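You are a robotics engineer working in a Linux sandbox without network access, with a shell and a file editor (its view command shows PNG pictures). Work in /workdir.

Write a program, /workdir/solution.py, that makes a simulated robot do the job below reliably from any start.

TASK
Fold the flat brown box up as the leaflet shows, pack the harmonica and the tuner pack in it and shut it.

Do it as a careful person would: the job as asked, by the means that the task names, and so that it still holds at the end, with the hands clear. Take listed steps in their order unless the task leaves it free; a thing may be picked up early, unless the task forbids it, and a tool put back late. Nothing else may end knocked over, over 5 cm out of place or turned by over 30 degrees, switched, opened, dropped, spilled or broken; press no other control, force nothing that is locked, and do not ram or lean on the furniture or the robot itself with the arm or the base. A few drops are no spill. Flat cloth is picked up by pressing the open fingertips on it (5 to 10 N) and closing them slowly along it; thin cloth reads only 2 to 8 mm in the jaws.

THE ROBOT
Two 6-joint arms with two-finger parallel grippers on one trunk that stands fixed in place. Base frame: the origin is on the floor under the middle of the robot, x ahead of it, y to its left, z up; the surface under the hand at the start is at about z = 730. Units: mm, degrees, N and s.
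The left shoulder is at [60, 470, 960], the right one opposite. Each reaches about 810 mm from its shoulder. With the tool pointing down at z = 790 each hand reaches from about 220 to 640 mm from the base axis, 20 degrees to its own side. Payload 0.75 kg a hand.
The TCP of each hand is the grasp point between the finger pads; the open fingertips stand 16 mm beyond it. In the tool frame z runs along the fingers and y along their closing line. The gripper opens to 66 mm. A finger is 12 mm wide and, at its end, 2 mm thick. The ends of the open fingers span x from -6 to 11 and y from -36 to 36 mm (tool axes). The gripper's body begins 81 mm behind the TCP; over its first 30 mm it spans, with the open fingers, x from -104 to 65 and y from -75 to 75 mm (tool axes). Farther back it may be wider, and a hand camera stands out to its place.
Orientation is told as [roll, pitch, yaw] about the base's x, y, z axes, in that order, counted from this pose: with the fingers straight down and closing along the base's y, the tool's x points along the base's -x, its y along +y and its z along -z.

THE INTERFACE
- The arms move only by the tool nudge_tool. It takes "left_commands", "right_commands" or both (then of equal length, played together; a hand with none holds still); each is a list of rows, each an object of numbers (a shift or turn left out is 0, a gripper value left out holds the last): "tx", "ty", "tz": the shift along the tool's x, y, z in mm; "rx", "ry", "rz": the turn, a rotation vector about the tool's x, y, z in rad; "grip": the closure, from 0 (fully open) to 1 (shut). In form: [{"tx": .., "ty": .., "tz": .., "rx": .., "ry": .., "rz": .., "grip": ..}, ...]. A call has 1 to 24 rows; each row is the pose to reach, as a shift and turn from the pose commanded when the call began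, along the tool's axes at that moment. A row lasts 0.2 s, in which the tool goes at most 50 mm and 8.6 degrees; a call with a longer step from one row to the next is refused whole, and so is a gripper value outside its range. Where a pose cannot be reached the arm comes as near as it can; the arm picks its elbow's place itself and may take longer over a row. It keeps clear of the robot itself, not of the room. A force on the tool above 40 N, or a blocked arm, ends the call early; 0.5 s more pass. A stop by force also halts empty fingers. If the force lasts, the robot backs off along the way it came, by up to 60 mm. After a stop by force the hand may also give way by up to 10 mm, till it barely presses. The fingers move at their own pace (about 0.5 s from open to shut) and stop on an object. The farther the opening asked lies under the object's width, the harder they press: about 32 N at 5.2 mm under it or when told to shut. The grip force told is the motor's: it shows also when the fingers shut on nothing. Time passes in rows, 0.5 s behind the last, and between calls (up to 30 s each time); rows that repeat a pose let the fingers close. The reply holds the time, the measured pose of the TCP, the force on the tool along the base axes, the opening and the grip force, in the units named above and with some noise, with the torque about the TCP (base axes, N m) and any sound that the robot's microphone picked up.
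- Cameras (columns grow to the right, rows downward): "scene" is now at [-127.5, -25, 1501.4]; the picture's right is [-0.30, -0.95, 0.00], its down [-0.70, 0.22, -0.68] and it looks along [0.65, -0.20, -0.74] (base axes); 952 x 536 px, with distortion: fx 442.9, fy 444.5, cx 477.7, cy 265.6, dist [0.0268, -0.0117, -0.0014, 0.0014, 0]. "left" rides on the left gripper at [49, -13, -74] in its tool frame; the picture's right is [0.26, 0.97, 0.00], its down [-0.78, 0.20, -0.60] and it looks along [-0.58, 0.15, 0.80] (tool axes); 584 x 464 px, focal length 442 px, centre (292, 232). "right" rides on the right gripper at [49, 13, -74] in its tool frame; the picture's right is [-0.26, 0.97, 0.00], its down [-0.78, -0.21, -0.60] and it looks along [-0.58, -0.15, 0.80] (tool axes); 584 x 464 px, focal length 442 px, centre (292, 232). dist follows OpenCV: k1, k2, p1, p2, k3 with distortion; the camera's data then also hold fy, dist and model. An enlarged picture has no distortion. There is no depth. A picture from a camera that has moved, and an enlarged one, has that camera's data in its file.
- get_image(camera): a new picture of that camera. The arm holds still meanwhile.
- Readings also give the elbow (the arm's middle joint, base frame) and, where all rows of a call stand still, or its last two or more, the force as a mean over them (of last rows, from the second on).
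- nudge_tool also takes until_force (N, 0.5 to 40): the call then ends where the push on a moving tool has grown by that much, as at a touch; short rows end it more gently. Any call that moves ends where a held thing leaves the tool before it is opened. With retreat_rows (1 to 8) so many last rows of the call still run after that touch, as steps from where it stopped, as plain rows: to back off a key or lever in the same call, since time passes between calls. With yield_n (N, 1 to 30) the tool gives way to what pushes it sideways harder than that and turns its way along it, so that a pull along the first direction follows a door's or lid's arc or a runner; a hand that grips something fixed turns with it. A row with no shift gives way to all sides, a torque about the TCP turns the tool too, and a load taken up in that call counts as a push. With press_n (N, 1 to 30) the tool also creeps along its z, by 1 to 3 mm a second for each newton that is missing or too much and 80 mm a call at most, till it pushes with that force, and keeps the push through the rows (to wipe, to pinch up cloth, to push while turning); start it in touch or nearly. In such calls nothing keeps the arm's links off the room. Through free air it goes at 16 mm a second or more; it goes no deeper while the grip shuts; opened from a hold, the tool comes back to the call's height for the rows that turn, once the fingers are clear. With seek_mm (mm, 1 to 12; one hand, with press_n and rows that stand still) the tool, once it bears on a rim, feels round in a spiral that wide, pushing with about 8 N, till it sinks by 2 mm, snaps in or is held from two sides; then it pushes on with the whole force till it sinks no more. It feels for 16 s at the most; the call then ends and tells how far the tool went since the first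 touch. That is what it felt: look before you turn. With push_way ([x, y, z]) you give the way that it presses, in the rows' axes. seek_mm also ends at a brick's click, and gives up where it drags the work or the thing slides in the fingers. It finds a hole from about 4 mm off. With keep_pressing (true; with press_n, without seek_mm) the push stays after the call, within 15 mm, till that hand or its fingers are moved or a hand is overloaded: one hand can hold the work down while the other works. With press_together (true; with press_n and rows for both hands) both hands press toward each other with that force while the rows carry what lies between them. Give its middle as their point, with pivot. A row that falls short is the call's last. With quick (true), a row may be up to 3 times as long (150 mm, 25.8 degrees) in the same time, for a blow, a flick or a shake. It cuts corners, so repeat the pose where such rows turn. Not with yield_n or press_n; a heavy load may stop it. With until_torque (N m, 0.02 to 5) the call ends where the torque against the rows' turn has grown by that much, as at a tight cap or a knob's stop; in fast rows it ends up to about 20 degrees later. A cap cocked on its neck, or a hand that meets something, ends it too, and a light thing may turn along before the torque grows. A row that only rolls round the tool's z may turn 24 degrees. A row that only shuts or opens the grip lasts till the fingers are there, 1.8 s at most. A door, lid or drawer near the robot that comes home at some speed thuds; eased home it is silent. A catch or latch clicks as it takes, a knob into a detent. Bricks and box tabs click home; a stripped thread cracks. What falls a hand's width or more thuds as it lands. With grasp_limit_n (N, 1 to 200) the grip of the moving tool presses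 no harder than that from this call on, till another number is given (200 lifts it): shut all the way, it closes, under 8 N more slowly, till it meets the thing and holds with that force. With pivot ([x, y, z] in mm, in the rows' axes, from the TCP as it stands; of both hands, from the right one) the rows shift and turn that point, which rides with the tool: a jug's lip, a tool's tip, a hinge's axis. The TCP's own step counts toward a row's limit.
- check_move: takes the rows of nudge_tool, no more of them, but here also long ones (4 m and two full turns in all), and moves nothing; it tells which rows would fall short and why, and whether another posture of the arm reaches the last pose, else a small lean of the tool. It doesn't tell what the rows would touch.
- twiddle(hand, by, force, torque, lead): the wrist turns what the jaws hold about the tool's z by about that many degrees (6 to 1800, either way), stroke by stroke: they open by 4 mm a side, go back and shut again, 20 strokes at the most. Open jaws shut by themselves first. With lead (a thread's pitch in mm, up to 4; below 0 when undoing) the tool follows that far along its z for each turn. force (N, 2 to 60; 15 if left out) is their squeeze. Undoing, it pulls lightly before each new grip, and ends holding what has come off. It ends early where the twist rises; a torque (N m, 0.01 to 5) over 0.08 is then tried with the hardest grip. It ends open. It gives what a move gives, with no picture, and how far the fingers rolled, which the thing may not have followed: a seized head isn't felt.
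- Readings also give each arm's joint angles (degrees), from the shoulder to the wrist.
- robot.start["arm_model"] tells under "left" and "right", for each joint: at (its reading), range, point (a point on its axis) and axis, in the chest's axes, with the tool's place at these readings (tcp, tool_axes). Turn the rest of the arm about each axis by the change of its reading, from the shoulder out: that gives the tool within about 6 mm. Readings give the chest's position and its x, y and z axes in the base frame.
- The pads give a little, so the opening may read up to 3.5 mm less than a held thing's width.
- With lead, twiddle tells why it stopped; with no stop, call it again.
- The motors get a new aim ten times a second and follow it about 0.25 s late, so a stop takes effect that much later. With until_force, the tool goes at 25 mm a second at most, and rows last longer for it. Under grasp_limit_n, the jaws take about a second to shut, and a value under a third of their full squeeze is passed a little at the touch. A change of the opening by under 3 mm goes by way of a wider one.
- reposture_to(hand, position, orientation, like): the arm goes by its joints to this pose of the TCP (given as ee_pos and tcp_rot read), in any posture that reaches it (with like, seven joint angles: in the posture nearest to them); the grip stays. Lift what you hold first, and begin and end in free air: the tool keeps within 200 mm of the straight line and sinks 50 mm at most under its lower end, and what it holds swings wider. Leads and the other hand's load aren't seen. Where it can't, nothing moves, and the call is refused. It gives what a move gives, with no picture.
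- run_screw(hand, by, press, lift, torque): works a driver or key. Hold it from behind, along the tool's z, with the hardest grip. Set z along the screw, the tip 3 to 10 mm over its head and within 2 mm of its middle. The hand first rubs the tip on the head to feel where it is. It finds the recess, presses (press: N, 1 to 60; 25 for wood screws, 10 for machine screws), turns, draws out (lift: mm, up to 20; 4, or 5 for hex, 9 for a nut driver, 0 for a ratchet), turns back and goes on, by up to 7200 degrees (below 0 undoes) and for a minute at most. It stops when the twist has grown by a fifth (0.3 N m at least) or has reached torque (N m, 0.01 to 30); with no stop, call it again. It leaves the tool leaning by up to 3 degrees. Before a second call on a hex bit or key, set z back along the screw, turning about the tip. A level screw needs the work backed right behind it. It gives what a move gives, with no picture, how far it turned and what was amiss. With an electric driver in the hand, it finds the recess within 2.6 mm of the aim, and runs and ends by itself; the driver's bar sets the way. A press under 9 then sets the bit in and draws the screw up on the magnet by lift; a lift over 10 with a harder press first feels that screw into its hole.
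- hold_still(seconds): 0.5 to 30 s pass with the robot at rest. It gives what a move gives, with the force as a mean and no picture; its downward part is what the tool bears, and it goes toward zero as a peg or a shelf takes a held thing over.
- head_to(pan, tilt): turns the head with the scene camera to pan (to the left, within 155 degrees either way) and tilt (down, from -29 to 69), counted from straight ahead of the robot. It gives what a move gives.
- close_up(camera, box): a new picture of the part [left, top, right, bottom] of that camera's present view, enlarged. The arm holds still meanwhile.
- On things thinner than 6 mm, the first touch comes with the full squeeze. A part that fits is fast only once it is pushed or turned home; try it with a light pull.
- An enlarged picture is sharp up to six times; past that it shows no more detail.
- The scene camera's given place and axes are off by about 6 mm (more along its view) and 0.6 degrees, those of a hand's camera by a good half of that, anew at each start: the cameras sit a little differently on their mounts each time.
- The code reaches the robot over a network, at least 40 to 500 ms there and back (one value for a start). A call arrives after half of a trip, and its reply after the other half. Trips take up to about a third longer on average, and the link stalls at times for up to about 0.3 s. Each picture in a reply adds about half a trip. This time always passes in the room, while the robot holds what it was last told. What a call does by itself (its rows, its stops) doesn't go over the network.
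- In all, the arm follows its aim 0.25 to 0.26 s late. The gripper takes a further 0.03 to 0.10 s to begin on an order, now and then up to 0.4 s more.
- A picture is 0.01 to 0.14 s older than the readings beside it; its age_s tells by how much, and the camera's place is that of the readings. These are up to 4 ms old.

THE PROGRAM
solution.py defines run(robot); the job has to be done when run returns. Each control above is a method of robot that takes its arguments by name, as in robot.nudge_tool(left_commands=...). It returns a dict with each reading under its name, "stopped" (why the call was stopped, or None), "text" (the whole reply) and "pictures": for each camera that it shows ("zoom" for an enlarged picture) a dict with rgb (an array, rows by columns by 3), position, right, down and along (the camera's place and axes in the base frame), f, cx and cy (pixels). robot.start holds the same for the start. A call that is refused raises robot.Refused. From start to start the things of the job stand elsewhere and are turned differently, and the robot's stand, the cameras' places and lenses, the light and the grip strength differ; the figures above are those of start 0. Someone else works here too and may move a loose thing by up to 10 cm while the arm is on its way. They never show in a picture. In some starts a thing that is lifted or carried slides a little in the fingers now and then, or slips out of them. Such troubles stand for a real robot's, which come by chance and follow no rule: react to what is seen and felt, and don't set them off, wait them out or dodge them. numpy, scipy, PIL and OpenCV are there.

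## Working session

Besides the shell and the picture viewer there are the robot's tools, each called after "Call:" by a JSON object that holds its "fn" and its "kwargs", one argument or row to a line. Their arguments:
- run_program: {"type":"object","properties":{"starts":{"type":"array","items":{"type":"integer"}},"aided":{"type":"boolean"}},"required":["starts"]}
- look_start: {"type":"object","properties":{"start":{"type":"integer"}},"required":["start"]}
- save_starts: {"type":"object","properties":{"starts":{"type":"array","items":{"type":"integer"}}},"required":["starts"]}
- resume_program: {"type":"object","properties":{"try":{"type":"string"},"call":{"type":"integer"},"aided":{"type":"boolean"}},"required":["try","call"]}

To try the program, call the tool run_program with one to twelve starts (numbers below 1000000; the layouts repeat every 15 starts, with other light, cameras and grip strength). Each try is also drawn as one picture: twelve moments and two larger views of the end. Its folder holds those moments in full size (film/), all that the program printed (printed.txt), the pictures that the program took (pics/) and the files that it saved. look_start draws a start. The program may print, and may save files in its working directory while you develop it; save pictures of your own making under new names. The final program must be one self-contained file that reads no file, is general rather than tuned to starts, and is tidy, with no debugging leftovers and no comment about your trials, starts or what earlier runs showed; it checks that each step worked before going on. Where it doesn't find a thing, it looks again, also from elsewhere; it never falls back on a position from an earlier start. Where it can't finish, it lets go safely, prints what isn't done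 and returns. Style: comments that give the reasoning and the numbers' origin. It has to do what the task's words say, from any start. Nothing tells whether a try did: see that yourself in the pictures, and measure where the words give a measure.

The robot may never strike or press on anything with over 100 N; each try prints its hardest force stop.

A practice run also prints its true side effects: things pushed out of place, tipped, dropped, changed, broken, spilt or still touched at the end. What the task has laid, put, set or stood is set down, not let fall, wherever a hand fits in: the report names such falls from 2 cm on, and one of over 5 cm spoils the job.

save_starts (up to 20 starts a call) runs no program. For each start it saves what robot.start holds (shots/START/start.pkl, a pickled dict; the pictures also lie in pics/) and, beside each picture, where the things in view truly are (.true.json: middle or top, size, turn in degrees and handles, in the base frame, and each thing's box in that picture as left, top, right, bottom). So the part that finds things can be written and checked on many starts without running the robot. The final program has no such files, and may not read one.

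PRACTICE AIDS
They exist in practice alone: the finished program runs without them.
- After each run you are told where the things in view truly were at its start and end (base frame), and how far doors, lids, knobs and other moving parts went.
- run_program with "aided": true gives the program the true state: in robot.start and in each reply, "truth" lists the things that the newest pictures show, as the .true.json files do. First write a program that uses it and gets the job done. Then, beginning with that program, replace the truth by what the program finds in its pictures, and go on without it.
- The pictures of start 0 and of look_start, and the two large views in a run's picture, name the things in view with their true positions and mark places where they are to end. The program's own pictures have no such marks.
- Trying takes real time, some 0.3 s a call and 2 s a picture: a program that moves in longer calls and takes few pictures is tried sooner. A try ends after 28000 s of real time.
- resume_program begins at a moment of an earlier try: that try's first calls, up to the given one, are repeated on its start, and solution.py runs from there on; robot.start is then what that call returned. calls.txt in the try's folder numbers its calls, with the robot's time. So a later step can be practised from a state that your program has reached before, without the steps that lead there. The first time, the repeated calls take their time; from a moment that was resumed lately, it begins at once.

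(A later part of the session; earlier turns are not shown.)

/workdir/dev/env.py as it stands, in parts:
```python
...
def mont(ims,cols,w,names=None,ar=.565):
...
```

Call:
{"fn": "run_program", "kwargs": {
  "starts": [100,101,102,103,104,112],
  "aided": false
}}

```text
start 100: the program ran to its end; ended at 708 s after 248 calls; force stops 1, the hardest at 41 N; side effects: none; picture: runs/073_start100/film.png
truly, at the start (base frame, mm): flat brown box middle [421.0, 91.0, 739.0], turned -180.0 degrees; harmonica middle [455.0, 367.0, 748.0], turned 4.0 degrees; flat brown box inside top [421.0, 89.0, 741.0], turned -180.0 degrees; tuner pack middle [430.0, -360.0, 749.0], turned 117.0 degrees; flat brown box right lid wing middle [319.0, -124.0, 739.0], turned to 0.0 degrees (shut 90.0, open 0.0); flat brown box right back ear middle [308.0, -17.0, 739.0], turned to 0.0 degrees (shut 90.0, open 0.0); flat brown box lid middle [422.0, -121.0, 739.0], turned to 0.0 degrees (shut 90.0, open 0.0); flat brown box front wall middle [421.0, 199.0, 739.0], turned to -0.0 degrees (shut 90.0, open 0.0); flat brown box back wall middle [421.0, -18.0, 739.0], turned to -0.0 degrees (shut 90.0, open 0.0); flat brown box wall top middle [421.0, 229.0, 739.0], turned to -0.0 degrees (shut 90.0, open 0.0); flat brown box right front ear middle [308.0, 198.0, 739.0], turned to -0.0 degrees (shut 90.0, open 0.0); flat brown box inner wall middle [421.0, 258.0, 739.0], turned to -0.0 degrees (shut 90.0, open 0.0); black work board middle [421.0, 13.0, 734.0], turned -90.0 degrees; flat brown box right side middle [308.0, 90.0, 739.0], turned to -0.0 degrees (shut 90.0, open 0.0); flat brown box lid flap middle [422.0, -219.0, 739.0], turned to 0.0 degrees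 (shut 90.0, open 0.0); flat brown box left front ear middle [534.0, 198.0, 739.0], turned to -0.0 degrees (shut 90.0, open 0.0)
truly, at the end (base frame, mm): flat brown box middle [385.0, 94.0, 739.0], turned -172.0 degrees; harmonica middle [417.0, 96.0, 751.0], turned -82.0 degrees; flat brown box wall top middle [374.0, 172.0, 793.0], turned to 84.0 degrees (shut 90.0, open 0.0); flat brown box front wall middle [374.0, 175.0, 766.0], turned to 89.5 degrees (shut 90.0, open 0.0); flat brown box inner wall middle [375.0, 168.0, 767.0], turned to 95.2 degrees (shut 90.0, open 0.0); flat brown box lid flap middle [375.0, 163.0, 764.0], turned to 85.3 degrees (shut 90.0, open 0.0); flat brown box back wall middle [397.0, 12.0, 766.0], turned to 87.8 degrees (shut 90.0, open 0.0); flat brown box lid middle [386.0, 87.0, 789.0], turned to 94.5 degrees (shut 90.0, open 0.0); flat brown box left lid wing middle [464.0, 100.0, 769.0], turned to 97.7 degrees (shut 90.0, open 0.0); flat brown box left side middle [470.0, 106.0, 766.0], turned to 91.3 degrees (shut 90.0, open 0.0); flat brown box right front ear middle [318.0, 164.0, 765.0], turned to 89.6 degrees (shut 90.0, open 0.0); flat brown box right back ear middle [340.0, 8.0, 765.0], turned to 89.5 degrees (shut 90.0, open 0.0); black work board middle [421.0, 14.0, 734.0], turned -90.0 degrees; flat brown box right lid wing middle [306.0, 78.0, 769.0], turned to 94.7 degrees (shut 90.0, open 0.0); flat brown box right side middle [300.0, 82.0, 766.0], turned to 91.3 degrees (shut 90.0, open 0.0); box leaflet middle [762.0, 25.0, 863.0], turned -92.0 degrees
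truly, parts that move: flat brown box right lid wing turns from 90 (shut) to 0 (open) degrees: 0 at the start, 0 to 162.4 on the way, 94.7 at the end; flat brown box right back ear turns from 90 (shut) to 0 (open) degrees: 0 at the start, -44.6 to 160.5 on the way, 89.5 at the end; flat brown box lid turns from 90 (shut) to 0 (open) degrees: 0 at the start, -4.5 to 94.5 on the way, 94.5 at the end; flat brown box front wall turns from 90 (shut) to 0 (open) degrees: -0 at the start, -0.1 to 90.5 on the way, 89.5 at the end; flat brown box back wall turns from 90 (shut) to 0 (open) degrees: -0 at the start, -4.8 to 90.5 on the way, 87.8 at the end; flat brown box wall top turns from 90 (shut) to 0 (open) degrees: -0 at the start, -0 to 97.8 on the way, 84 at the end; flat brown box right front ear turns from 90 (shut) to 0 (open) degrees: -0 at the start, -44.6 to 162.3 on the way, 89.6 at the end; flat brown box inner wall turns from 90 (shut) to 0 (open) degrees: -0 at the start, -0 to 100.4 on the way, 95.2 at the end
Trouble: stopped in row 8 (right hand): the force on the tool passed its limit at 41 N (the readings are from after the stop); the commanded pose is now the measured one
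The box is folded, packed and shut.

start 101: the program ran to its end; ended at 486 s after 217 calls; force stops 0; side effects: none; picture: runs/073_start101/film.png
truly, at the start (base frame, mm): flat brown box middle [357.0, -40.0, 739.0], turned 178.0 degrees; harmonica middle [293.0, 250.0, 748.0], turned -42.0 degrees; flat brown box inside top [356.0, -42.0, 741.0], turned 178.0 degrees; tuner pack middle [395.0, -497.0, 749.0], turned -176.0 degrees; flat brown box front wall middle [360.0, 68.0, 739.0], turned to -0.0 degrees (shut 90.0, open 0.0); flat brown box wall top middle [361.0, 98.0, 739.0], turned to -0.0 degrees (shut 90.0, open 0.0); flat brown box inner wall middle [362.0, 127.0, 739.0], turned to -0.0 degrees (shut 90.0, open 0.0); flat brown box right front ear middle [247.0, 71.0, 739.0], turned to -0.0 degrees (shut 90.0, open 0.0); flat brown box left front ear middle [473.0, 63.0, 739.0], turned to -0.0 degrees (shut 90.0, open 0.0); flat brown box right side middle [243.0, -37.0, 739.0], turned to -0.0 degrees (shut 90.0, open 0.0); flat brown box left side middle [470.0, -44.0, 739.0], turned to -0.0 degrees (shut 90.0, open 0.0); black work board middle [354.0, -118.0, 734.0], turned -92.0 degrees; flat brown box back wall middle [353.0, -149.0, 739.0], turned to -0.0 degrees (shut 90.0, open 0.0); flat brown box right back ear middle [240.0, -144.0, 739.0], turned to 0.0 degrees (shut 90.0, open 0.0); flat brown box left back ear middle [466.0, -152.0, 739.0], turned to 0.0 degrees (shut 90.0, open 0.0); flat brown box lid middle [349.0, -252.0, 739.0], turned to 0.0 degrees (shut 90.0, open 0.0)
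truly, at the end (base frame, mm): flat brown box middle [381.0, -32.0, 739.0], turned -179.0 degrees; harmonica middle [415.0, -32.0, 751.0], turned -90.0 degrees; flat brown box wall top middle [380.0, 47.0, 793.0], turned to 84.1 degrees (shut 90.0, open 0.0); flat brown box front wall middle [380.0, 50.0, 766.0], turned to 89.5 degrees (shut 90.0, open 0.0); flat brown box inner wall middle [380.0, 43.0, 767.0], turned to 95.1 degrees (shut 90.0, open 0.0); flat brown box lid flap middle [380.0, 39.0, 767.0], turned to 86.1 degrees (shut 90.0, open 0.0); flat brown box back wall middle [382.0, -114.0, 766.0], turned to 87.7 degrees (shut 90.0, open 0.0); flat brown box right front ear middle [323.0, 46.0, 765.0], turned to 89.6 degrees (shut 90.0, open 0.0); flat brown box lid middle [381.0, -39.0, 791.0], turned to 93.7 degrees (shut 90.0, open 0.0); flat brown box right back ear middle [326.0, -111.0, 765.0], turned to 89.5 degrees (shut 90.0, open 0.0); flat brown box left lid wing middle [461.0, -35.0, 770.0], turned to 96.4 degrees (shut 90.0, open 0.0); black work board middle [354.0, -118.0, 734.0], turned -92.0 degrees; flat brown box left side middle [467.0, -30.0, 766.0], turned to 90.4 degrees (shut 90.0, open 0.0); flat brown box right lid wing middle [300.0, -37.0, 770.0], turned to 93.3 degrees (shut 90.0, open 0.0); flat brown box right side middle [295.0, -33.0, 766.0], turned to 91.3 degrees (shut 90.0, open 0.0); box leaflet middle [657.0, -129.0, 863.0], turned -91.0 degrees
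truly, parts that move: flat brown box front wall turns from 90 (shut) to 0 (open) degrees: -0 at the start, -0.1 to 90.5 on the way, 89.5 at the end; flat brown box wall top turns from 90 (shut) to 0 (open) degrees: -0 at the start, -0 to 97.6 on the way, 84.1 at the end; flat brown box inner wall turns from 90 (shut) to 0 (open) degrees: -0 at the start, -0.1 to 100.3 on the way, 95.1 at the end; flat brown box right front ear turns from 90 (shut) to 0 (open) degrees: -0 at the start, -59.4 to 162.8 on the way, 89.6 at the end; flat brown box left front ear turns from 90 (shut) to 0 (open) degrees: -0 at the start, -42.6 to 158.9 on the way, 89.6 at the end; flat brown box right side turns from 90 (shut) to 0 (open) degrees: -0 at the start, -0 to 155 on the way, 91.3 at the end; flat brown box left side turns from 90 (shut) to 0 (open) degrees: -0 at the start, -0 to 151 on the way, 90.4 at the end; flat brown box back wall turns from 90 (shut) to 0 (open) degrees: -0 at the start, -4.6 to 90.5 on the way, 87.7 at the end
The box is folded, packed and shut.

start 102: the program ran to its end; ended at 591 s after 250 calls; force stops 3, the hardest at 45 N; side effects: none; picture: runs/073_start102/film.png
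truly, at the start (base frame, mm): flat brown box middle [395.0, 1.0, 739.0], turned 180.0 degrees; harmonica middle [347.0, 319.0, 748.0], turned 97.0 degrees; flat brown box inside top [395.0, -1.0, 741.0], turned 180.0 degrees; tuner pack middle [315.0, -486.0, 749.0], turned 62.0 degrees; flat brown box right front ear middle [282.0, 108.0, 739.0], turned to -0.0 degrees (shut 90.0, open 0.0); flat brown box wall top middle [395.0, 139.0, 739.0], turned to -0.0 degrees (shut 90.0, open 0.0); flat brown box front wall middle [395.0, 109.0, 739.0], turned to -0.0 degrees (shut 90.0, open 0.0); flat brown box inner wall middle [395.0, 168.0, 739.0], turned to -0.0 degrees (shut 90.0, open 0.0); flat brown box lid flap middle [395.0, -309.0, 739.0], turned to 0.0 degrees (shut 90.0, open 0.0); flat brown box lid middle [395.0, -211.0, 739.0], turned to 0.0 degrees (shut 90.0, open 0.0); flat brown box left lid wing middle [497.0, -214.0, 739.0], turned to 0.0 degrees (shut 90.0, open 0.0); flat brown box right lid wing middle [292.0, -214.0, 739.0], turned to 0.0 degrees (shut 90.0, open 0.0); flat brown box right side middle [282.0, 1.0, 739.0], turned to -0.0 degrees (shut 90.0, open 0.0); flat brown box back wall middle [395.0, -108.0, 739.0], turned to -0.0 degrees (shut 90.0, open 0.0); flat brown box left front ear middle [508.0, 108.0, 739.0], turned to -0.0 degrees (shut 90.0, open 0.0); flat brown box left back ear middle [508.0, -107.0, 739.0], turned to 0.0 degrees (shut 90.0, open 0.0)
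truly, at the end (base frame, mm): flat brown box middle [417.0, 34.0, 739.0], turned 180.0 degrees; harmonica middle [452.0, 36.0, 751.0], turned 90.0 degrees; flat brown box inside top [417.0, 32.0, 741.0], turned 180.0 degrees; tuner pack middle [388.0, 29.0, 752.0], turned 89.0 degrees; flat brown box lid flap middle [416.0, -194.0, 874.0], turned to 75.1 degrees (shut 90.0, open 0.0); flat brown box right lid wing middle [336.0, -141.0, 816.0], turned to 95.0 degrees (shut 90.0, open 0.0); flat brown box lid middle [416.0, -154.0, 800.0], turned to 41.6 degrees (shut 90.0, open 0.0); flat brown box left lid wing middle [496.0, -141.0, 816.0], turned to 97.1 degrees (shut 90.0, open 0.0); flat brown box wall top middle [417.0, 112.0, 793.0], turned to 86.8 degrees (shut 90.0, open 0.0); flat brown box front wall middle [417.0, 115.0, 766.0], turned to 89.5 degrees (shut 90.0, open 0.0); flat brown box inner wall middle [417.0, 108.0, 767.0], turned to 92.4 degrees (shut 90.0, open 0.0); flat brown box right front ear middle [360.0, 112.0, 766.0], turned to 89.6 degrees (shut 90.0, open 0.0); flat brown box left front ear middle [474.0, 112.0, 766.0], turned to 89.6 degrees (shut 90.0, open 0.0); flat brown box right back ear middle [360.0, -45.0, 766.0], turned to 89.6 degrees (shut 90.0, open 0.0); flat brown box left back ear middle [473.0, -46.0, 766.0], turned to 86.9 degrees (shut 90.0, open 0.0); flat brown box back wall middle [416.0, -75.0, 742.0], turned to 5.0 degrees (shut 90.0, open 0.0)
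truly, parts that move: flat brown box right front ear turns from 90 (shut) to 0 (open) degrees: -0 at the start, -47.2 to 158.7 on the way, 89.6 at the end; flat brown box wall top turns from 90 (shut) to 0 (open) degrees: -0 at the start, -0 to 97.2 on the way, 86.8 at the end; flat brown box front wall turns from 90 (shut) to 0 (open) degrees: -0 at the start, -0 to 90.5 on the way, 89.5 at the end; flat brown box inner wall turns from 90 (shut) to 0 (open) degrees: -0 at the start, -0.1 to 100.3 on the way, 92.4 at the end; flat brown box lid flap turns from 90 (shut) to 0 (open) degrees: 0 at the start, -8.8 to 138.4 on the way, 75.1 at the end; flat brown box lid turns from 90 (shut) to 0 (open) degrees: 0 at the start, -3.5 to 81.7 on the way, 41.6 at the end; flat brown box left lid wing turns from 90 (shut) to 0 (open) degrees: 0 at the start, 0 to 167.6 on the way, 97.1 at the end; flat brown box right lid wing turns from 90 (shut) to 0 (open) degrees: 0 at the start, 0 to 164.8 on the way, 95 at the end
Trouble: stopped in row 7 (right hand): the force on the tool passed its limit at 40 N (the readings are from after the stop); the commanded pose is now the measured one
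Trouble: stopped in row 8 (right hand): the force on the tool passed its limit at 42 N (the readings are from after the stop); the commanded pose is now the measured one
Trouble: the flap is caught on the front wall
Trouble: stopped in row 14 (right hand): the force on the tool passed its limit at 45 N (the readings are from after the stop); the commanded pose is now the measured one
Not done: shut the lid.

start 103: the program ran to its end; ended at 506 s after 223 calls; force stops 0; side effects: none; picture: runs/073_start103/film.png
truly, at the start (base frame, mm): flat brown box middle [499.0, 19.0, 739.0], turned 180.0 degrees; harmonica middle [483.0, 355.0, 748.0], turned 177.0 degrees; flat brown box inside top [499.0, 17.0, 741.0], turned 180.0 degrees; tuner pack middle [536.0, -363.0, 749.0], turned -121.0 degrees; flat brown box right front ear middle [386.0, 127.0, 739.0], turned to -0.0 degrees (shut 90.0, open 0.0); flat brown box inner wall middle [500.0, 186.0, 739.0], turned to -0.0 degrees (shut 90.0, open 0.0); flat brown box wall top middle [500.0, 157.0, 739.0], turned to -0.0 degrees (shut 90.0, open 0.0); flat brown box front wall middle [500.0, 127.0, 739.0], turned to -0.0 degrees (shut 90.0, open 0.0); flat brown box right side middle [386.0, 19.0, 739.0], turned to -0.0 degrees (shut 90.0, open 0.0); flat brown box left front ear middle [613.0, 126.0, 739.0], turned to -0.0 degrees (shut 90.0, open 0.0); flat brown box right back ear middle [385.0, -88.0, 739.0], turned to 0.0 degrees (shut 90.0, open 0.0); flat brown box right lid wing middle [395.0, -195.0, 739.0], turned to 0.0 degrees (shut 90.0, open 0.0); black work board middle [498.0, -59.0, 734.0], turned -90.0 degrees; flat brown box left side middle [612.0, 18.0, 739.0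], turned to -0.0 degrees (shut 90.0, open 0.0); flat brown box back wall middle [498.0, -89.0, 739.0], turned to -0.0 degrees (shut 90.0, open 0.0); flat brown box lid middle [498.0, -192.0, 739.0], turned to 0.0 degrees (shut 90.0, open 0.0)
truly, at the end (base frame, mm): flat brown box middle [421.0, 32.0, 739.0], turned -180.0 degrees; harmonica middle [455.0, 34.0, 751.0], turned 91.0 degrees; flat brown box wall top middle [420.0, 111.0, 793.0], turned to 83.0 degrees (shut 90.0, open 0.0); flat brown box front wall middle [420.0, 114.0, 766.0], turned to 89.5 degrees (shut 90.0, open 0.0); flat brown box inner wall middle [420.0, 107.0, 767.0], turned to 96.2 degrees (shut 90.0, open 0.0); flat brown box lid flap middle [420.0, 103.0, 764.0], turned to 85.1 degrees (shut 90.0, open 0.0); flat brown box back wall middle [421.0, -50.0, 766.0], turned to 87.8 degrees (shut 90.0, open 0.0); flat brown box left side middle [507.0, 33.0, 766.0], turned to 90.0 degrees (shut 90.0, open 0.0); flat brown box left lid wing middle [500.0, 28.0, 769.0], turned to 96.2 degrees (shut 90.0, open 0.0); flat brown box lid middle [421.0, 25.0, 789.0], turned to 94.7 degrees (shut 90.0, open 0.0); black work board middle [498.0, -58.0, 734.0], turned -90.0 degrees; flat brown box right front ear middle [363.0, 110.0, 766.0], turned to 89.6 degrees (shut 90.0, open 0.0); flat brown box right back ear middle [364.0, -46.0, 766.0], turned to 89.5 degrees (shut 90.0, open 0.0); flat brown box right lid wing middle [340.0, 27.0, 769.0], turned to 93.1 degrees (shut 90.0, open 0.0); flat brown box right side middle [334.0, 32.0, 766.0], turned to 91.0 degrees (shut 90.0, open 0.0); box leaflet middle [819.0, -71.0, 863.0], turned -90.0 degrees
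truly, parts that move: flat brown box right front ear turns from 90 (shut) to 0 (open) degrees: -0 at the start, -45.4 to 158.8 on the way, 89.6 at the end; flat brown box inner wall turns from 90 (shut) to 0 (open) degrees: -0 at the start, -0 to 100.7 on the way, 96.2 at the end; flat brown box wall top turns from 90 (shut) to 0 (open) degrees: -0 at the start, -0 to 97.5 on the way, 83 at the end; flat brown box front wall turns from 90 (shut) to 0 (open) degrees: -0 at the start, -0 to 90.5 on the way, 89.5 at the end; flat brown box right side turns from 90 (shut) to 0 (open) degrees: -0 at the start, -0 to 151 on the way, 91 at the end; flat brown box left front ear turns from 90 (shut) to 0 (open) degrees: -0 at the start, -27.9 to 159.6 on the way, 89.6 at the end; flat brown box right back ear turns from 90 (shut) to 0 (open) degrees: 0 at the start, -45.4 to 158 on the way, 89.5 at the end; flat brown box right lid wing turns from 90 (shut) to 0 (open) degrees: 0 at the start, 0 to 162.3 on the way, 93.1 at the end
The box is folded, packed and shut.

start 104: the program ran to its end; ended at 513 s after 218 calls; force stops 0; side effects: none; picture: runs/073_start104/film.png
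truly, at the start (base frame, mm): flat brown box middle [445.0, 100.0, 739.0], turned -177.0 degrees; harmonica middle [425.0, 378.0, 748.0], turned 32.0 degrees; flat brown box inside top [445.0, 98.0, 741.0], turned -177.0 degrees; tuner pack middle [406.0, -313.0, 749.0], turned 85.0 degrees; flat brown box right lid wing middle [355.0, -120.0, 739.0], turned to 0.0 degrees (shut 90.0, open 0.0); flat brown box right back ear middle [338.0, -14.0, 739.0], turned to 0.0 degrees (shut 90.0, open 0.0); flat brown box lid middle [457.0, -111.0, 739.0], turned to 0.0 degrees (shut 90.0, open 0.0); flat brown box back wall middle [451.0, -8.0, 739.0], turned to -0.0 degrees (shut 90.0, open 0.0); black work board middle [449.0, 22.0, 734.0], turned -87.0 degrees; flat brown box right side middle [332.0, 93.0, 739.0], turned to -0.0 degrees (shut 90.0, open 0.0); flat brown box lid flap middle [463.0, -209.0, 739.0], turned to 0.0 degrees (shut 90.0, open 0.0); flat brown box left lid wing middle [559.0, -108.0, 739.0], turned to 0.0 degrees (shut 90.0, open 0.0); flat brown box left back ear middle [564.0, -1.0, 739.0], turned to 0.0 degrees (shut 90.0, open 0.0); flat brown box right front ear middle [325.0, 201.0, 739.0], turned to -0.0 degrees (shut 90.0, open 0.0); flat brown box front wall middle [438.0, 208.0, 739.0], turned to -0.0 degrees (shut 90.0, open 0.0); flat brown box wall top middle [436.0, 238.0, 739.0], turned to -0.0 degrees (shut 90.0, open 0.0)
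truly, at the end (base frame, mm): flat brown box middle [380.0, 101.0, 739.0], turned -179.0 degrees; harmonica middle [413.0, 101.0, 751.0], turned -88.0 degrees; flat brown box wall top middle [378.0, 179.0, 793.0], turned to 85.7 degrees (shut 90.0, open 0.0); flat brown box front wall middle [378.0, 182.0, 766.0], turned to 89.5 degrees (shut 90.0, open 0.0); flat brown box inner wall middle [378.0, 175.0, 767.0], turned to 93.5 degrees (shut 90.0, open 0.0); flat brown box lid flap middle [378.0, 171.0, 764.0], turned to 85.2 degrees (shut 90.0, open 0.0); flat brown box back wall middle [382.0, 18.0, 766.0], turned to 87.8 degrees (shut 90.0, open 0.0); flat brown box left side middle [466.0, 103.0, 766.0], turned to 91.4 degrees (shut 90.0, open 0.0); flat brown box left lid wing middle [459.0, 98.0, 769.0], turned to 96.8 degrees (shut 90.0, open 0.0); flat brown box lid middle [380.0, 94.0, 789.0], turned to 94.6 degrees (shut 90.0, open 0.0); flat brown box right front ear middle [321.0, 178.0, 765.0], turned to 89.6 degrees (shut 90.0, open 0.0); black work board middle [449.0, 23.0, 734.0], turned -87.0 degrees; flat brown box right back ear middle [325.0, 21.0, 765.0], turned to 89.5 degrees (shut 90.0, open 0.0); flat brown box right lid wing middle [299.0, 94.0, 769.0], turned to 93.4 degrees (shut 90.0, open 0.0); flat brown box right side middle [294.0, 99.0, 766.0], turned to 91.1 degrees (shut 90.0, open 0.0); box leaflet middle [761.0, 30.0, 863.0], turned -92.0 degrees
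truly, parts that move: flat brown box right lid wing turns from 90 (shut) to 0 (open) degrees: 0 at the start, 0 to 162.8 on the way, 93.4 at the end; flat brown box right back ear turns from 90 (shut) to 0 (open) degrees: 0 at the start, -45.3 to 158.3 on the way, 89.5 at the end; flat brown box lid turns from 90 (shut) to 0 (open) degrees: 0 at the start, -3.6 to 94.7 on the way, 94.6 at the end; flat brown box back wall turns from 90 (shut) to 0 (open) degrees: -0 at the start, -4.9 to 90.5 on the way, 87.8 at the end; flat brown box right side turns from 90 (shut) to 0 (open) degrees: -0 at the start, -0 to 151 on the way, 91.1 at the end; flat brown box lid flap turns from 90 (shut) to 0 (open) degrees: 0 at the start, -18.4 to 121.8 on the way, 85.2 at the end; flat brown box left lid wing turns from 90 (shut) to 0 (open) degrees: 0 at the start, 0 to 168.3 on the way, 96.8 at the end; flat brown box left back ear turns from 90 (shut) to 0 (open) degrees: 0 at the start, -68.6 to 164 on the way, 89.5 at the end
The box is folded, packed and shut.

start 112: the program ran to its end; ended at 481 s after 231 calls; force stops 0; side effects: none; picture: runs/073_start112/film.png
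truly, at the start (base frame, mm): flat brown box middle [365.0, 116.0, 739.0], turned 180.0 degrees; harmonica middle [447.0, 383.0, 748.0], turned -59.0 degrees; flat brown box inside top [365.0, 114.0, 741.0], turned 180.0 degrees; tuner pack middle [439.0, -267.0, 749.0], turned 132.0 degrees; flat brown box inner wall middle [366.0, 283.0, 739.0], turned to -0.0 degrees (shut 90.0, open 0.0); flat brown box wall top middle [366.0, 254.0, 739.0], turned to -0.0 degrees (shut 90.0, open 0.0); flat brown box front wall middle [366.0, 224.0, 739.0], turned to -0.0 degrees (shut 90.0, open 0.0); flat brown box left front ear middle [479.0, 222.0, 739.0], turned to -0.0 degrees (shut 90.0, open 0.0); flat brown box right front ear middle [253.0, 224.0, 739.0], turned to -0.0 degrees (shut 90.0, open 0.0); flat brown box right back ear middle [251.0, 9.0, 739.0], turned to 0.0 degrees (shut 90.0, open 0.0); flat brown box right lid wing middle [261.0, -98.0, 739.0], turned to 0.0 degrees (shut 90.0, open 0.0); flat brown box back wall middle [364.0, 7.0, 739.0], turned to -0.0 degrees (shut 90.0, open 0.0); flat brown box lid middle [363.0, -96.0, 739.0], turned to 0.0 degrees (shut 90.0, open 0.0); black work board middle [364.0, 38.0, 734.0], turned -90.0 degrees; flat brown box left side middle [478.0, 115.0, 739.0], turned to -0.0 degrees (shut 90.0, open 0.0); flat brown box right side middle [252.0, 116.0, 739.0], turned to -0.0 degrees (shut 90.0, open 0.0)
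truly, at the end (base frame, mm): flat brown box middle [380.0, 126.0, 739.0], turned -178.0 degrees; harmonica middle [412.0, 129.0, 751.0], turned -89.0 degrees; flat brown box wall top middle [377.0, 204.0, 793.0], turned to 83.9 degrees (shut 90.0, open 0.0); flat brown box front wall middle [377.0, 208.0, 766.0], turned to 89.5 degrees (shut 90.0, open 0.0); flat brown box inner wall middle [377.0, 201.0, 767.0], turned to 95.3 degrees (shut 90.0, open 0.0); flat brown box lid flap middle [378.0, 196.0, 764.0], turned to 85.2 degrees (shut 90.0, open 0.0); flat brown box back wall middle [384.0, 43.0, 766.0], turned to 87.8 degrees (shut 90.0, open 0.0); flat brown box right front ear middle [320.0, 202.0, 766.0], turned to 89.6 degrees (shut 90.0, open 0.0); flat brown box lid middle [381.0, 119.0, 789.0], turned to 94.6 degrees (shut 90.0, open 0.0); flat brown box right back ear middle [326.0, 45.0, 766.0], turned to 89.5 degrees (shut 90.0, open 0.0); flat brown box left lid wing middle [460.0, 125.0, 769.0], turned to 95.7 degrees (shut 90.0, open 0.0); flat brown box left side middle [466.0, 129.0, 766.0], turned to 91.1 degrees (shut 90.0, open 0.0); black work board middle [365.0, 38.0, 734.0], turned -90.0 degrees; flat brown box right lid wing middle [300.0, 118.0, 769.0], turned to 94.1 degrees (shut 90.0, open 0.0); flat brown box right side middle [294.0, 123.0, 766.0], turned to 90.5 degrees (shut 90.0, open 0.0); box leaflet middle [670.0, 14.0, 863.0], turned -92.0 degrees
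truly, parts that move: flat brown box inner wall turns from 90 (shut) to 0 (open) degrees: -0 at the start, -0 to 100.5 on the way, 95.3 at the end; flat brown box wall top turns from 90 (shut) to 0 (open) degrees: -0 at the start, -0 to 97.7 on the way, 83.9 at the end; flat brown box front wall turns from 90 (shut) to 0 (open) degrees: -0 at the start, -0 to 90.5 on the way, 89.5 at the end; flat brown box left front ear turns from 90 (shut) to 0 (open) degrees: -0 at the start, -19.7 to 157.6 on the way, 89.6 at the end; flat brown box right front ear turns from 90 (shut) to 0 (open) degrees: -0 at the start, -43.6 to 159.5 on the way, 89.6 at the end; flat brown box right back ear turns from 90 (shut) to 0 (open) degrees: 0 at the start, -43.6 to 158.8 on the way, 89.5 at the end; flat brown box right lid wing turns from 90 (shut) to 0 (open) degrees: 0 at the start, 0 to 163.7 on the way, 94.1 at the end; flat brown box back wall turns from 90 (shut) to 0 (open) degrees: -0 at the start, -3.3 to 90.5 on the way, 87.8 at the end
The box is folded, packed and shut.
```

```bash
cd /workdir; sed -n '195,252p' runs/073_start102/calls.txt | cut -c1-200; ls runs/073_start102/pics | tail -20; grep -n -i "stop" runs/073_start10[02]/calls.txt | cut -c1-200; cat dev/mc.py
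```

```text
195 446.6 s nudge_tool
196 450.2 s nudge_tool
197 452.1 s nudge_tool
198 453.2 s nudge_tool
199 454.2 s nudge_tool
200 455.4 s nudge_tool
201 456.5 s nudge_tool
202 457.5 s nudge_tool
203 458.6 s nudge_tool
204 463.7 s nudge_tool
205 467.2 s nudge_tool
206 469.1 s nudge_tool
207 470.7 s nudge_tool
208 470.9 s close_up
209 473.4 s nudge_tool
210 476.7 s nudge_tool
211 479.1 s nudge_tool
212 484.0 s nudge_tool
213 484.1 s close_up
214 484.8 s close_up
215 494.3 s nudge_tool
216 495.4 s nudge_tool
217 499.7 s nudge_tool
218 501.9 s nudge_tool
219 507.5 s nudge_tool
220 507.6 s close_up
221 508.3 s close_up
222 518.3 s nudge_tool
223 519.4 s nudge_tool
224 524.3 s nudge_tool
225 528.0 s nudge_tool
226 529.7 s nudge_tool
227 529.9 s close_up
228 532.6 s nudge_tool
229 535.7 s nudge_tool
230 538.3 s nudge_tool
231 543.6 s nudge_tool
232 543.7 s close_up
233 544.4 s close_up
234 553.7 s nudge_tool
235 554.8 s nudge_tool
236 559.0 s nudge_tool
237 560.9 s nudge_tool
238 562.0 s nudge_tool
239 563.0 s nudge_tool
240 564.1 s nudge_tool
241 565.2 s nudge_tool
242 566.2 s nudge_tool
243 567.3 s nudge_tool
244 572.4 s nudge_tool
245 576.1 s nudge_tool
246 581.2 s nudge_tool
247 581.4 s close_up
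248 582.0 s close_up
249 589.7 s nudge_tool
250 590.8 s nudge_tool
243_zoom.json
243_zoom.png
248_zoom.json
248_zoom.png
249_zoom.json
249_zoom.png
256_zoom.json
256_zoom.png
257_zoom.json
257_zoom.png
264_zoom.json
264_zoom.png
269_zoom.json
269_zoom.png
270_zoom.json
270_zoom.png
285_zoom.json
285_zoom.png
286_zoom.json
286_zoom.png
exec(open('/workdir/dev/env.py').read())
# mc.py cols width run call call ... [run call ...]
ims=[];names=[]
for a in sys.argv[3:]:
    if '_' in a: run=a; P=pics_of(a)
    else: ims.append(np.array(Image.open(P[int(a)]).convert('RGB'))); names.append(run[4:]+' '+a)
mont(ims,int(sys.argv[1]),int(sys.argv[2]),names,.62)
```

View /workdir/runs/073_start102/film.png

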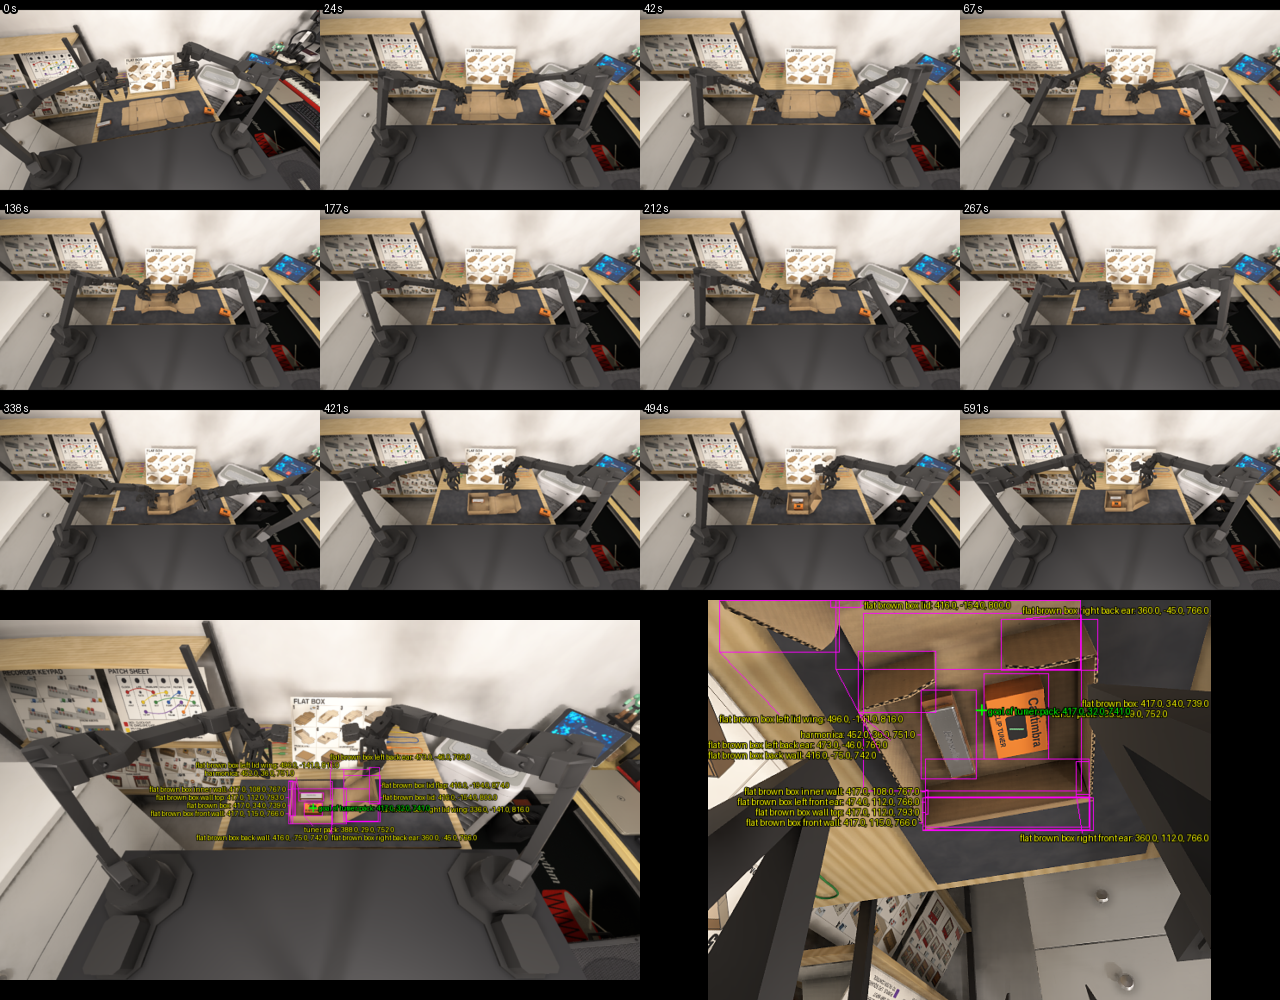

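```bash
cd /workdir && python3 - <<'E'
exec(open('/workdir/dev/env.py').read())
ns=['243','248','249','256','264','269','285','286']
mont([np.array(Image.open('runs/073_start102/pics/%s_zoom.png'%n).convert('RGB')) for n in ns],3,600,ns,.62)
E
sed -n '185,196p' runs/073_start102/calls.txt; cat dev/devkit.py | head -150
```

```text
185 425.5 s nudge_tool
186 425.7 s get_image
187 427.3 s nudge_tool
188 429.8 s nudge_tool
189 434.6 s nudge_tool
190 437.7 s nudge_tool
191 441.0 s nudge_tool
192 441.1 s close_up
193 443.1 s close_up
194 445.5 s nudge_tool
195 446.6 s nudge_tool
196 450.2 s nudge_tool
import pickle,copy,time,itertools,builtins
def print(*a):
    if Dev.dry: return builtins.print(*a)
    with open('log.txt','a') as fh: builtins.print(*a,file=fh)
np.set_printoptions(precision=1,suppress=True,linewidth=170)
NAMES={'left side':('side',1),'right side':('side',-1),'left front ear':('front ear',1),'right front ear':('front ear',-1),'left back ear':('back ear',1),'right back ear':('back ear',-1),'left lid wing':('wing',1),'right lid wing':('wing',-1),'front wall':'front','wall top':'top','inner wall':'inner','back wall':'back','lid':'lid','lid flap':'flap','':'floor'}
def short(k): return k if isinstance(k,str) else k[0].replace('front ','f').replace('back ','b')+'+-'[k[1]<0]
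class Dev: shown={}; n=0; tr={}; dry=False; gauge=None; log=[]; step=-1; share=0; seen_at=0; view=None; notes=None; fallback=True; sees=True; resume=None; stop=99; after=None
_call=Rig.call
def call(self,name,**k):
    r=_call(self,name,**k); Dev.n+=1
    for t in r.get('truth',[]):
        n=t['name'].replace('flat brown box','').strip(); Dev.tr[NAMES.get(n,n)]=(Dev.n,t)
    for h in HANDS:
        if np.linalg.norm(r.get(h+'_ft_force',0))>34 and name!='close_up': print('   force',Dev.n,h,np.round(r[h+'_ft_force']))
    if r.get('stopped'): print('STOP',Dev.n,r['stopped'][:150])
    for l in r.get('text','').split('\n'):
        if 'heard' in l.lower() or 'short' in l: print('   #',Dev.n,l[:200])
    return r
Rig.call=call
_view=Eyes.view
def view(self,camera,picture):
    v=Dev.view=_view(self,camera,picture); v.n=Dev.n; v.raw={k:x for k,x in picture.items() if k!='rgb'}; return v
Eyes.view=view
def say(*a):
    if not Dev.dry: print(*a)
def note(o,x): Dev.notes=x
def record(kind,**k):
    v=Dev.view
    Dev.log.append(dict(kind=kind,step=Dev.step,n=v.n,camera=v.camera,raw=v.raw,arms=v.arms,pose=v.pose,gauge=Dev.gauge,truth={n:t for n,(c,t) in Dev.tr.items() if c==v.n},**k))
    pickle.dump(Dev.log,open('log.pkl','wb'))
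def true_pose():
    k,t=Dev.tr['floor']; c=np.array(t['centre'][:2],float); yaw=t['yaw']%360-180; num=den=0
    for n,(kk,u) in Dev.tr.items():
        if kk==k and n in('lid','flap','inner','front','back'):
            d=np.array(u['centre'][:2])-c
            if abs(d[1])>60: num+=-d[0]*d[1]; den+=d[1]**2
    if den>2e4: yaw=np.clip(np.degrees(num/den),yaw-.5,yaw+.5)
    return np.r_[c,yaw]
def calibrated(job,views):
    if Dev.dry: return
    if 'floor' in Dev.tr: Dev.gauge=np.r_[job.box.p[:2],job.box.yaw]-true_pose()
    print('calibrated: gauge',Dev.gauge,'heights',np.array([a.height for a in job.rig.arms.values()]),'board',job.board and (round((job.box.R.T@(job.board.p-job.box.p))[0],1),round(job.board.yaw-job.box.yaw,1)))
    pickle.dump([(v.camera,v.n,v.raw,v.arms) for v in views],open('survey.pkl','wb'))
def checked_look(share):
    Dev.share=share
    if Dev.step==0: print('blank %.2f'%share)
    return 1 if Dev.fallback and Dev.gauge is not None else share
def state(job):
    rig,box=job.rig,job.box; o=[]
    for h in HANDS:
        p,R=rig.tip(h); g=rig.arms[h].tip()[0]
        o.append('%s%s e%s F%s g%.0f'%(h[0].upper(),np.round(box.R.T@(p-box.p)).astype(int),np.round(p-g).astype(int),np.round(rig.reading[h+'_ft_force']).astype(int),rig.gap(h)))
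    return ' '.join(o).replace('  ',' ').replace('[ ','[')
def changes(job):
    o=[]
    for n,(k,t) in Dev.tr.items():
        if 'now' in t and k==Dev.n and abs(t['now']-Dev.shown.get(n,0))>=2:
            Dev.shown[n]=t['now']; o.append('%s %.0f'%(short(n),t['now']))
    return ', '.join(o)
def off(job):
    if Dev.gauge is None or Dev.tr['floor'][0]!=Dev.n: return None
    return np.r_[job.box.p[:2],job.box.yaw]-true_pose()-Dev.gauge
def see(job,tag,at=(0,0,20),half=200):
    if Dev.dry or not (Dev.sees or tag=='trouble'): return
    job.eyes.scene(np.array([job.box.p+at]),half*.75)
    print('  %d %s:'%(Dev.n,tag),state(job),'|',off(job),Dev.tr['floor'][1]['tilt'] if Dev.tr else '',changes(job))
_look=Job.look
def look(job,*scans):
    if Dev.dry: return
    box=job.box; before=(box.p.copy(),box.yaw,dict(box.angles)); r=None
    try: _look(job,*scans)
    except Trouble as e: r=e
    record('look',before=before,scans=scans,locked=set(job.locked),after=(box.p.copy(),box.yaw,dict(box.angles)))
    e=off(job); bad={}
    for n,(k,t) in Dev.tr.items():
        if k==Dev.n and 'now' in t and n not in job.locked and abs(t['now']-box.angles[n])>(3 if n in('back','lid') else 7): bad[n]=t['now']
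    print(' %d look %.2f moved %s err %s'%(Dev.n,Dev.share,np.r_[box.R.T@(box.p-before[0])][:2],e),' '.join('%s=%.0f'%(short(s[0]),box.angles[s[0]]) for s in scans),'|',changes(job),
          ('| WRONG '+' '.join('%s %.0f/%.0f'%(short(n),box.angles[n],a) for n,a in bad.items())) if bad else '')
    if Dev.fallback:
        if e is not None and (np.abs(e[:2]).max()>2.5 or abs(e[2])>1.3): print('   POSE FROM TRUTH'); box.put(*(true_pose()+Dev.gauge))
        box.angles.update({n:a for n,a in bad.items() if box.angles[n] or abs(a)>10 or n in [s[0] for s in scans]})
    if r: raise r
Job.look=look
def checked_item(job,name,place):
    if Dev.dry: t=Dev.T[name]; Dev.items.pop(name[:5],0); return np.r_[t['centre'][:2],t['yaw']]
    record('item',name=name,board=(job.board.p,job.board.yaw))
    if name not in Dev.tr: print(' %d item'%Dev.n,name,place); return place
    k,t=Dev.tr[name]; true=np.r_[t['centre'][:2],t['yaw']]+Dev.gauge
    e=None if place is None else np.r_[place[:2]-true[:2],(place[2]-true[2]+90)%180-90]
    print(' %d item'%Dev.n,name,Dev.view.camera,'err',e,'res',np.array(sorted(f[0] for f in Dev.notes)[:3]),'in box',job.box.R.T@(np.r_[true[:2],t['centre'][2]]-job.box.p),t['yaw'],t['tilt'],'' if k==Dev.n else 'old')
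    return true if Dev.fallback and k==Dev.n and (e is None or np.abs(e).max()>6) else place
def stage(what,job):
    Dev.step+=1
    if Dev.dry: return Dev.stage('%d'%Dev.step)
    d=dict(arms={h:a.__dict__ for h,a in job.rig.arms.items()},box=job.box.__dict__,job={k:getattr(v,'__dict__',v) for k,v in job.__dict__.items() if k not in('rig','box','eyes','troubles')},
           errors=job.eyes.errors,dev={k:getattr(Dev,k) for k in('n','tr','gauge','shown')})
    pickle.dump(d,open('state_%d.pkl'%Dev.step,'wb')); print('== %d %s: call %d t %.0f'%(Dev.step,what,Dev.n,job.rig.reading['t']))
def resumed(job):
    if Dev.resume is None: Dev.step=Dev.dry-1; return itertools.islice(job.steps(),int(Dev.dry),Dev.stop)
    run,k=Dev.resume; d=pickle.load(open('/workdir/runs/%s/state_%d.pkl'%(run,k),'rb')); job.box.__dict__.update(d['box']); job.__dict__.update(d['job'])
    job.board=Box(0,0,0); job.board.__dict__.update(d['job']['board']); job.eyes.errors=d['errors']; job.eyes.board=job.board
    for h,a in d['arms'].items(): job.rig.arms[h].__dict__.update(a)
    d['dev']['n']+=Dev.n
    for kk,v in d['dev'].items(): setattr(Dev,kk,v)
    Dev.step=k-1
    if Dev.after: Dev.after(job)
    return itertools.islice(job.steps(),k,Dev.stop)
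```

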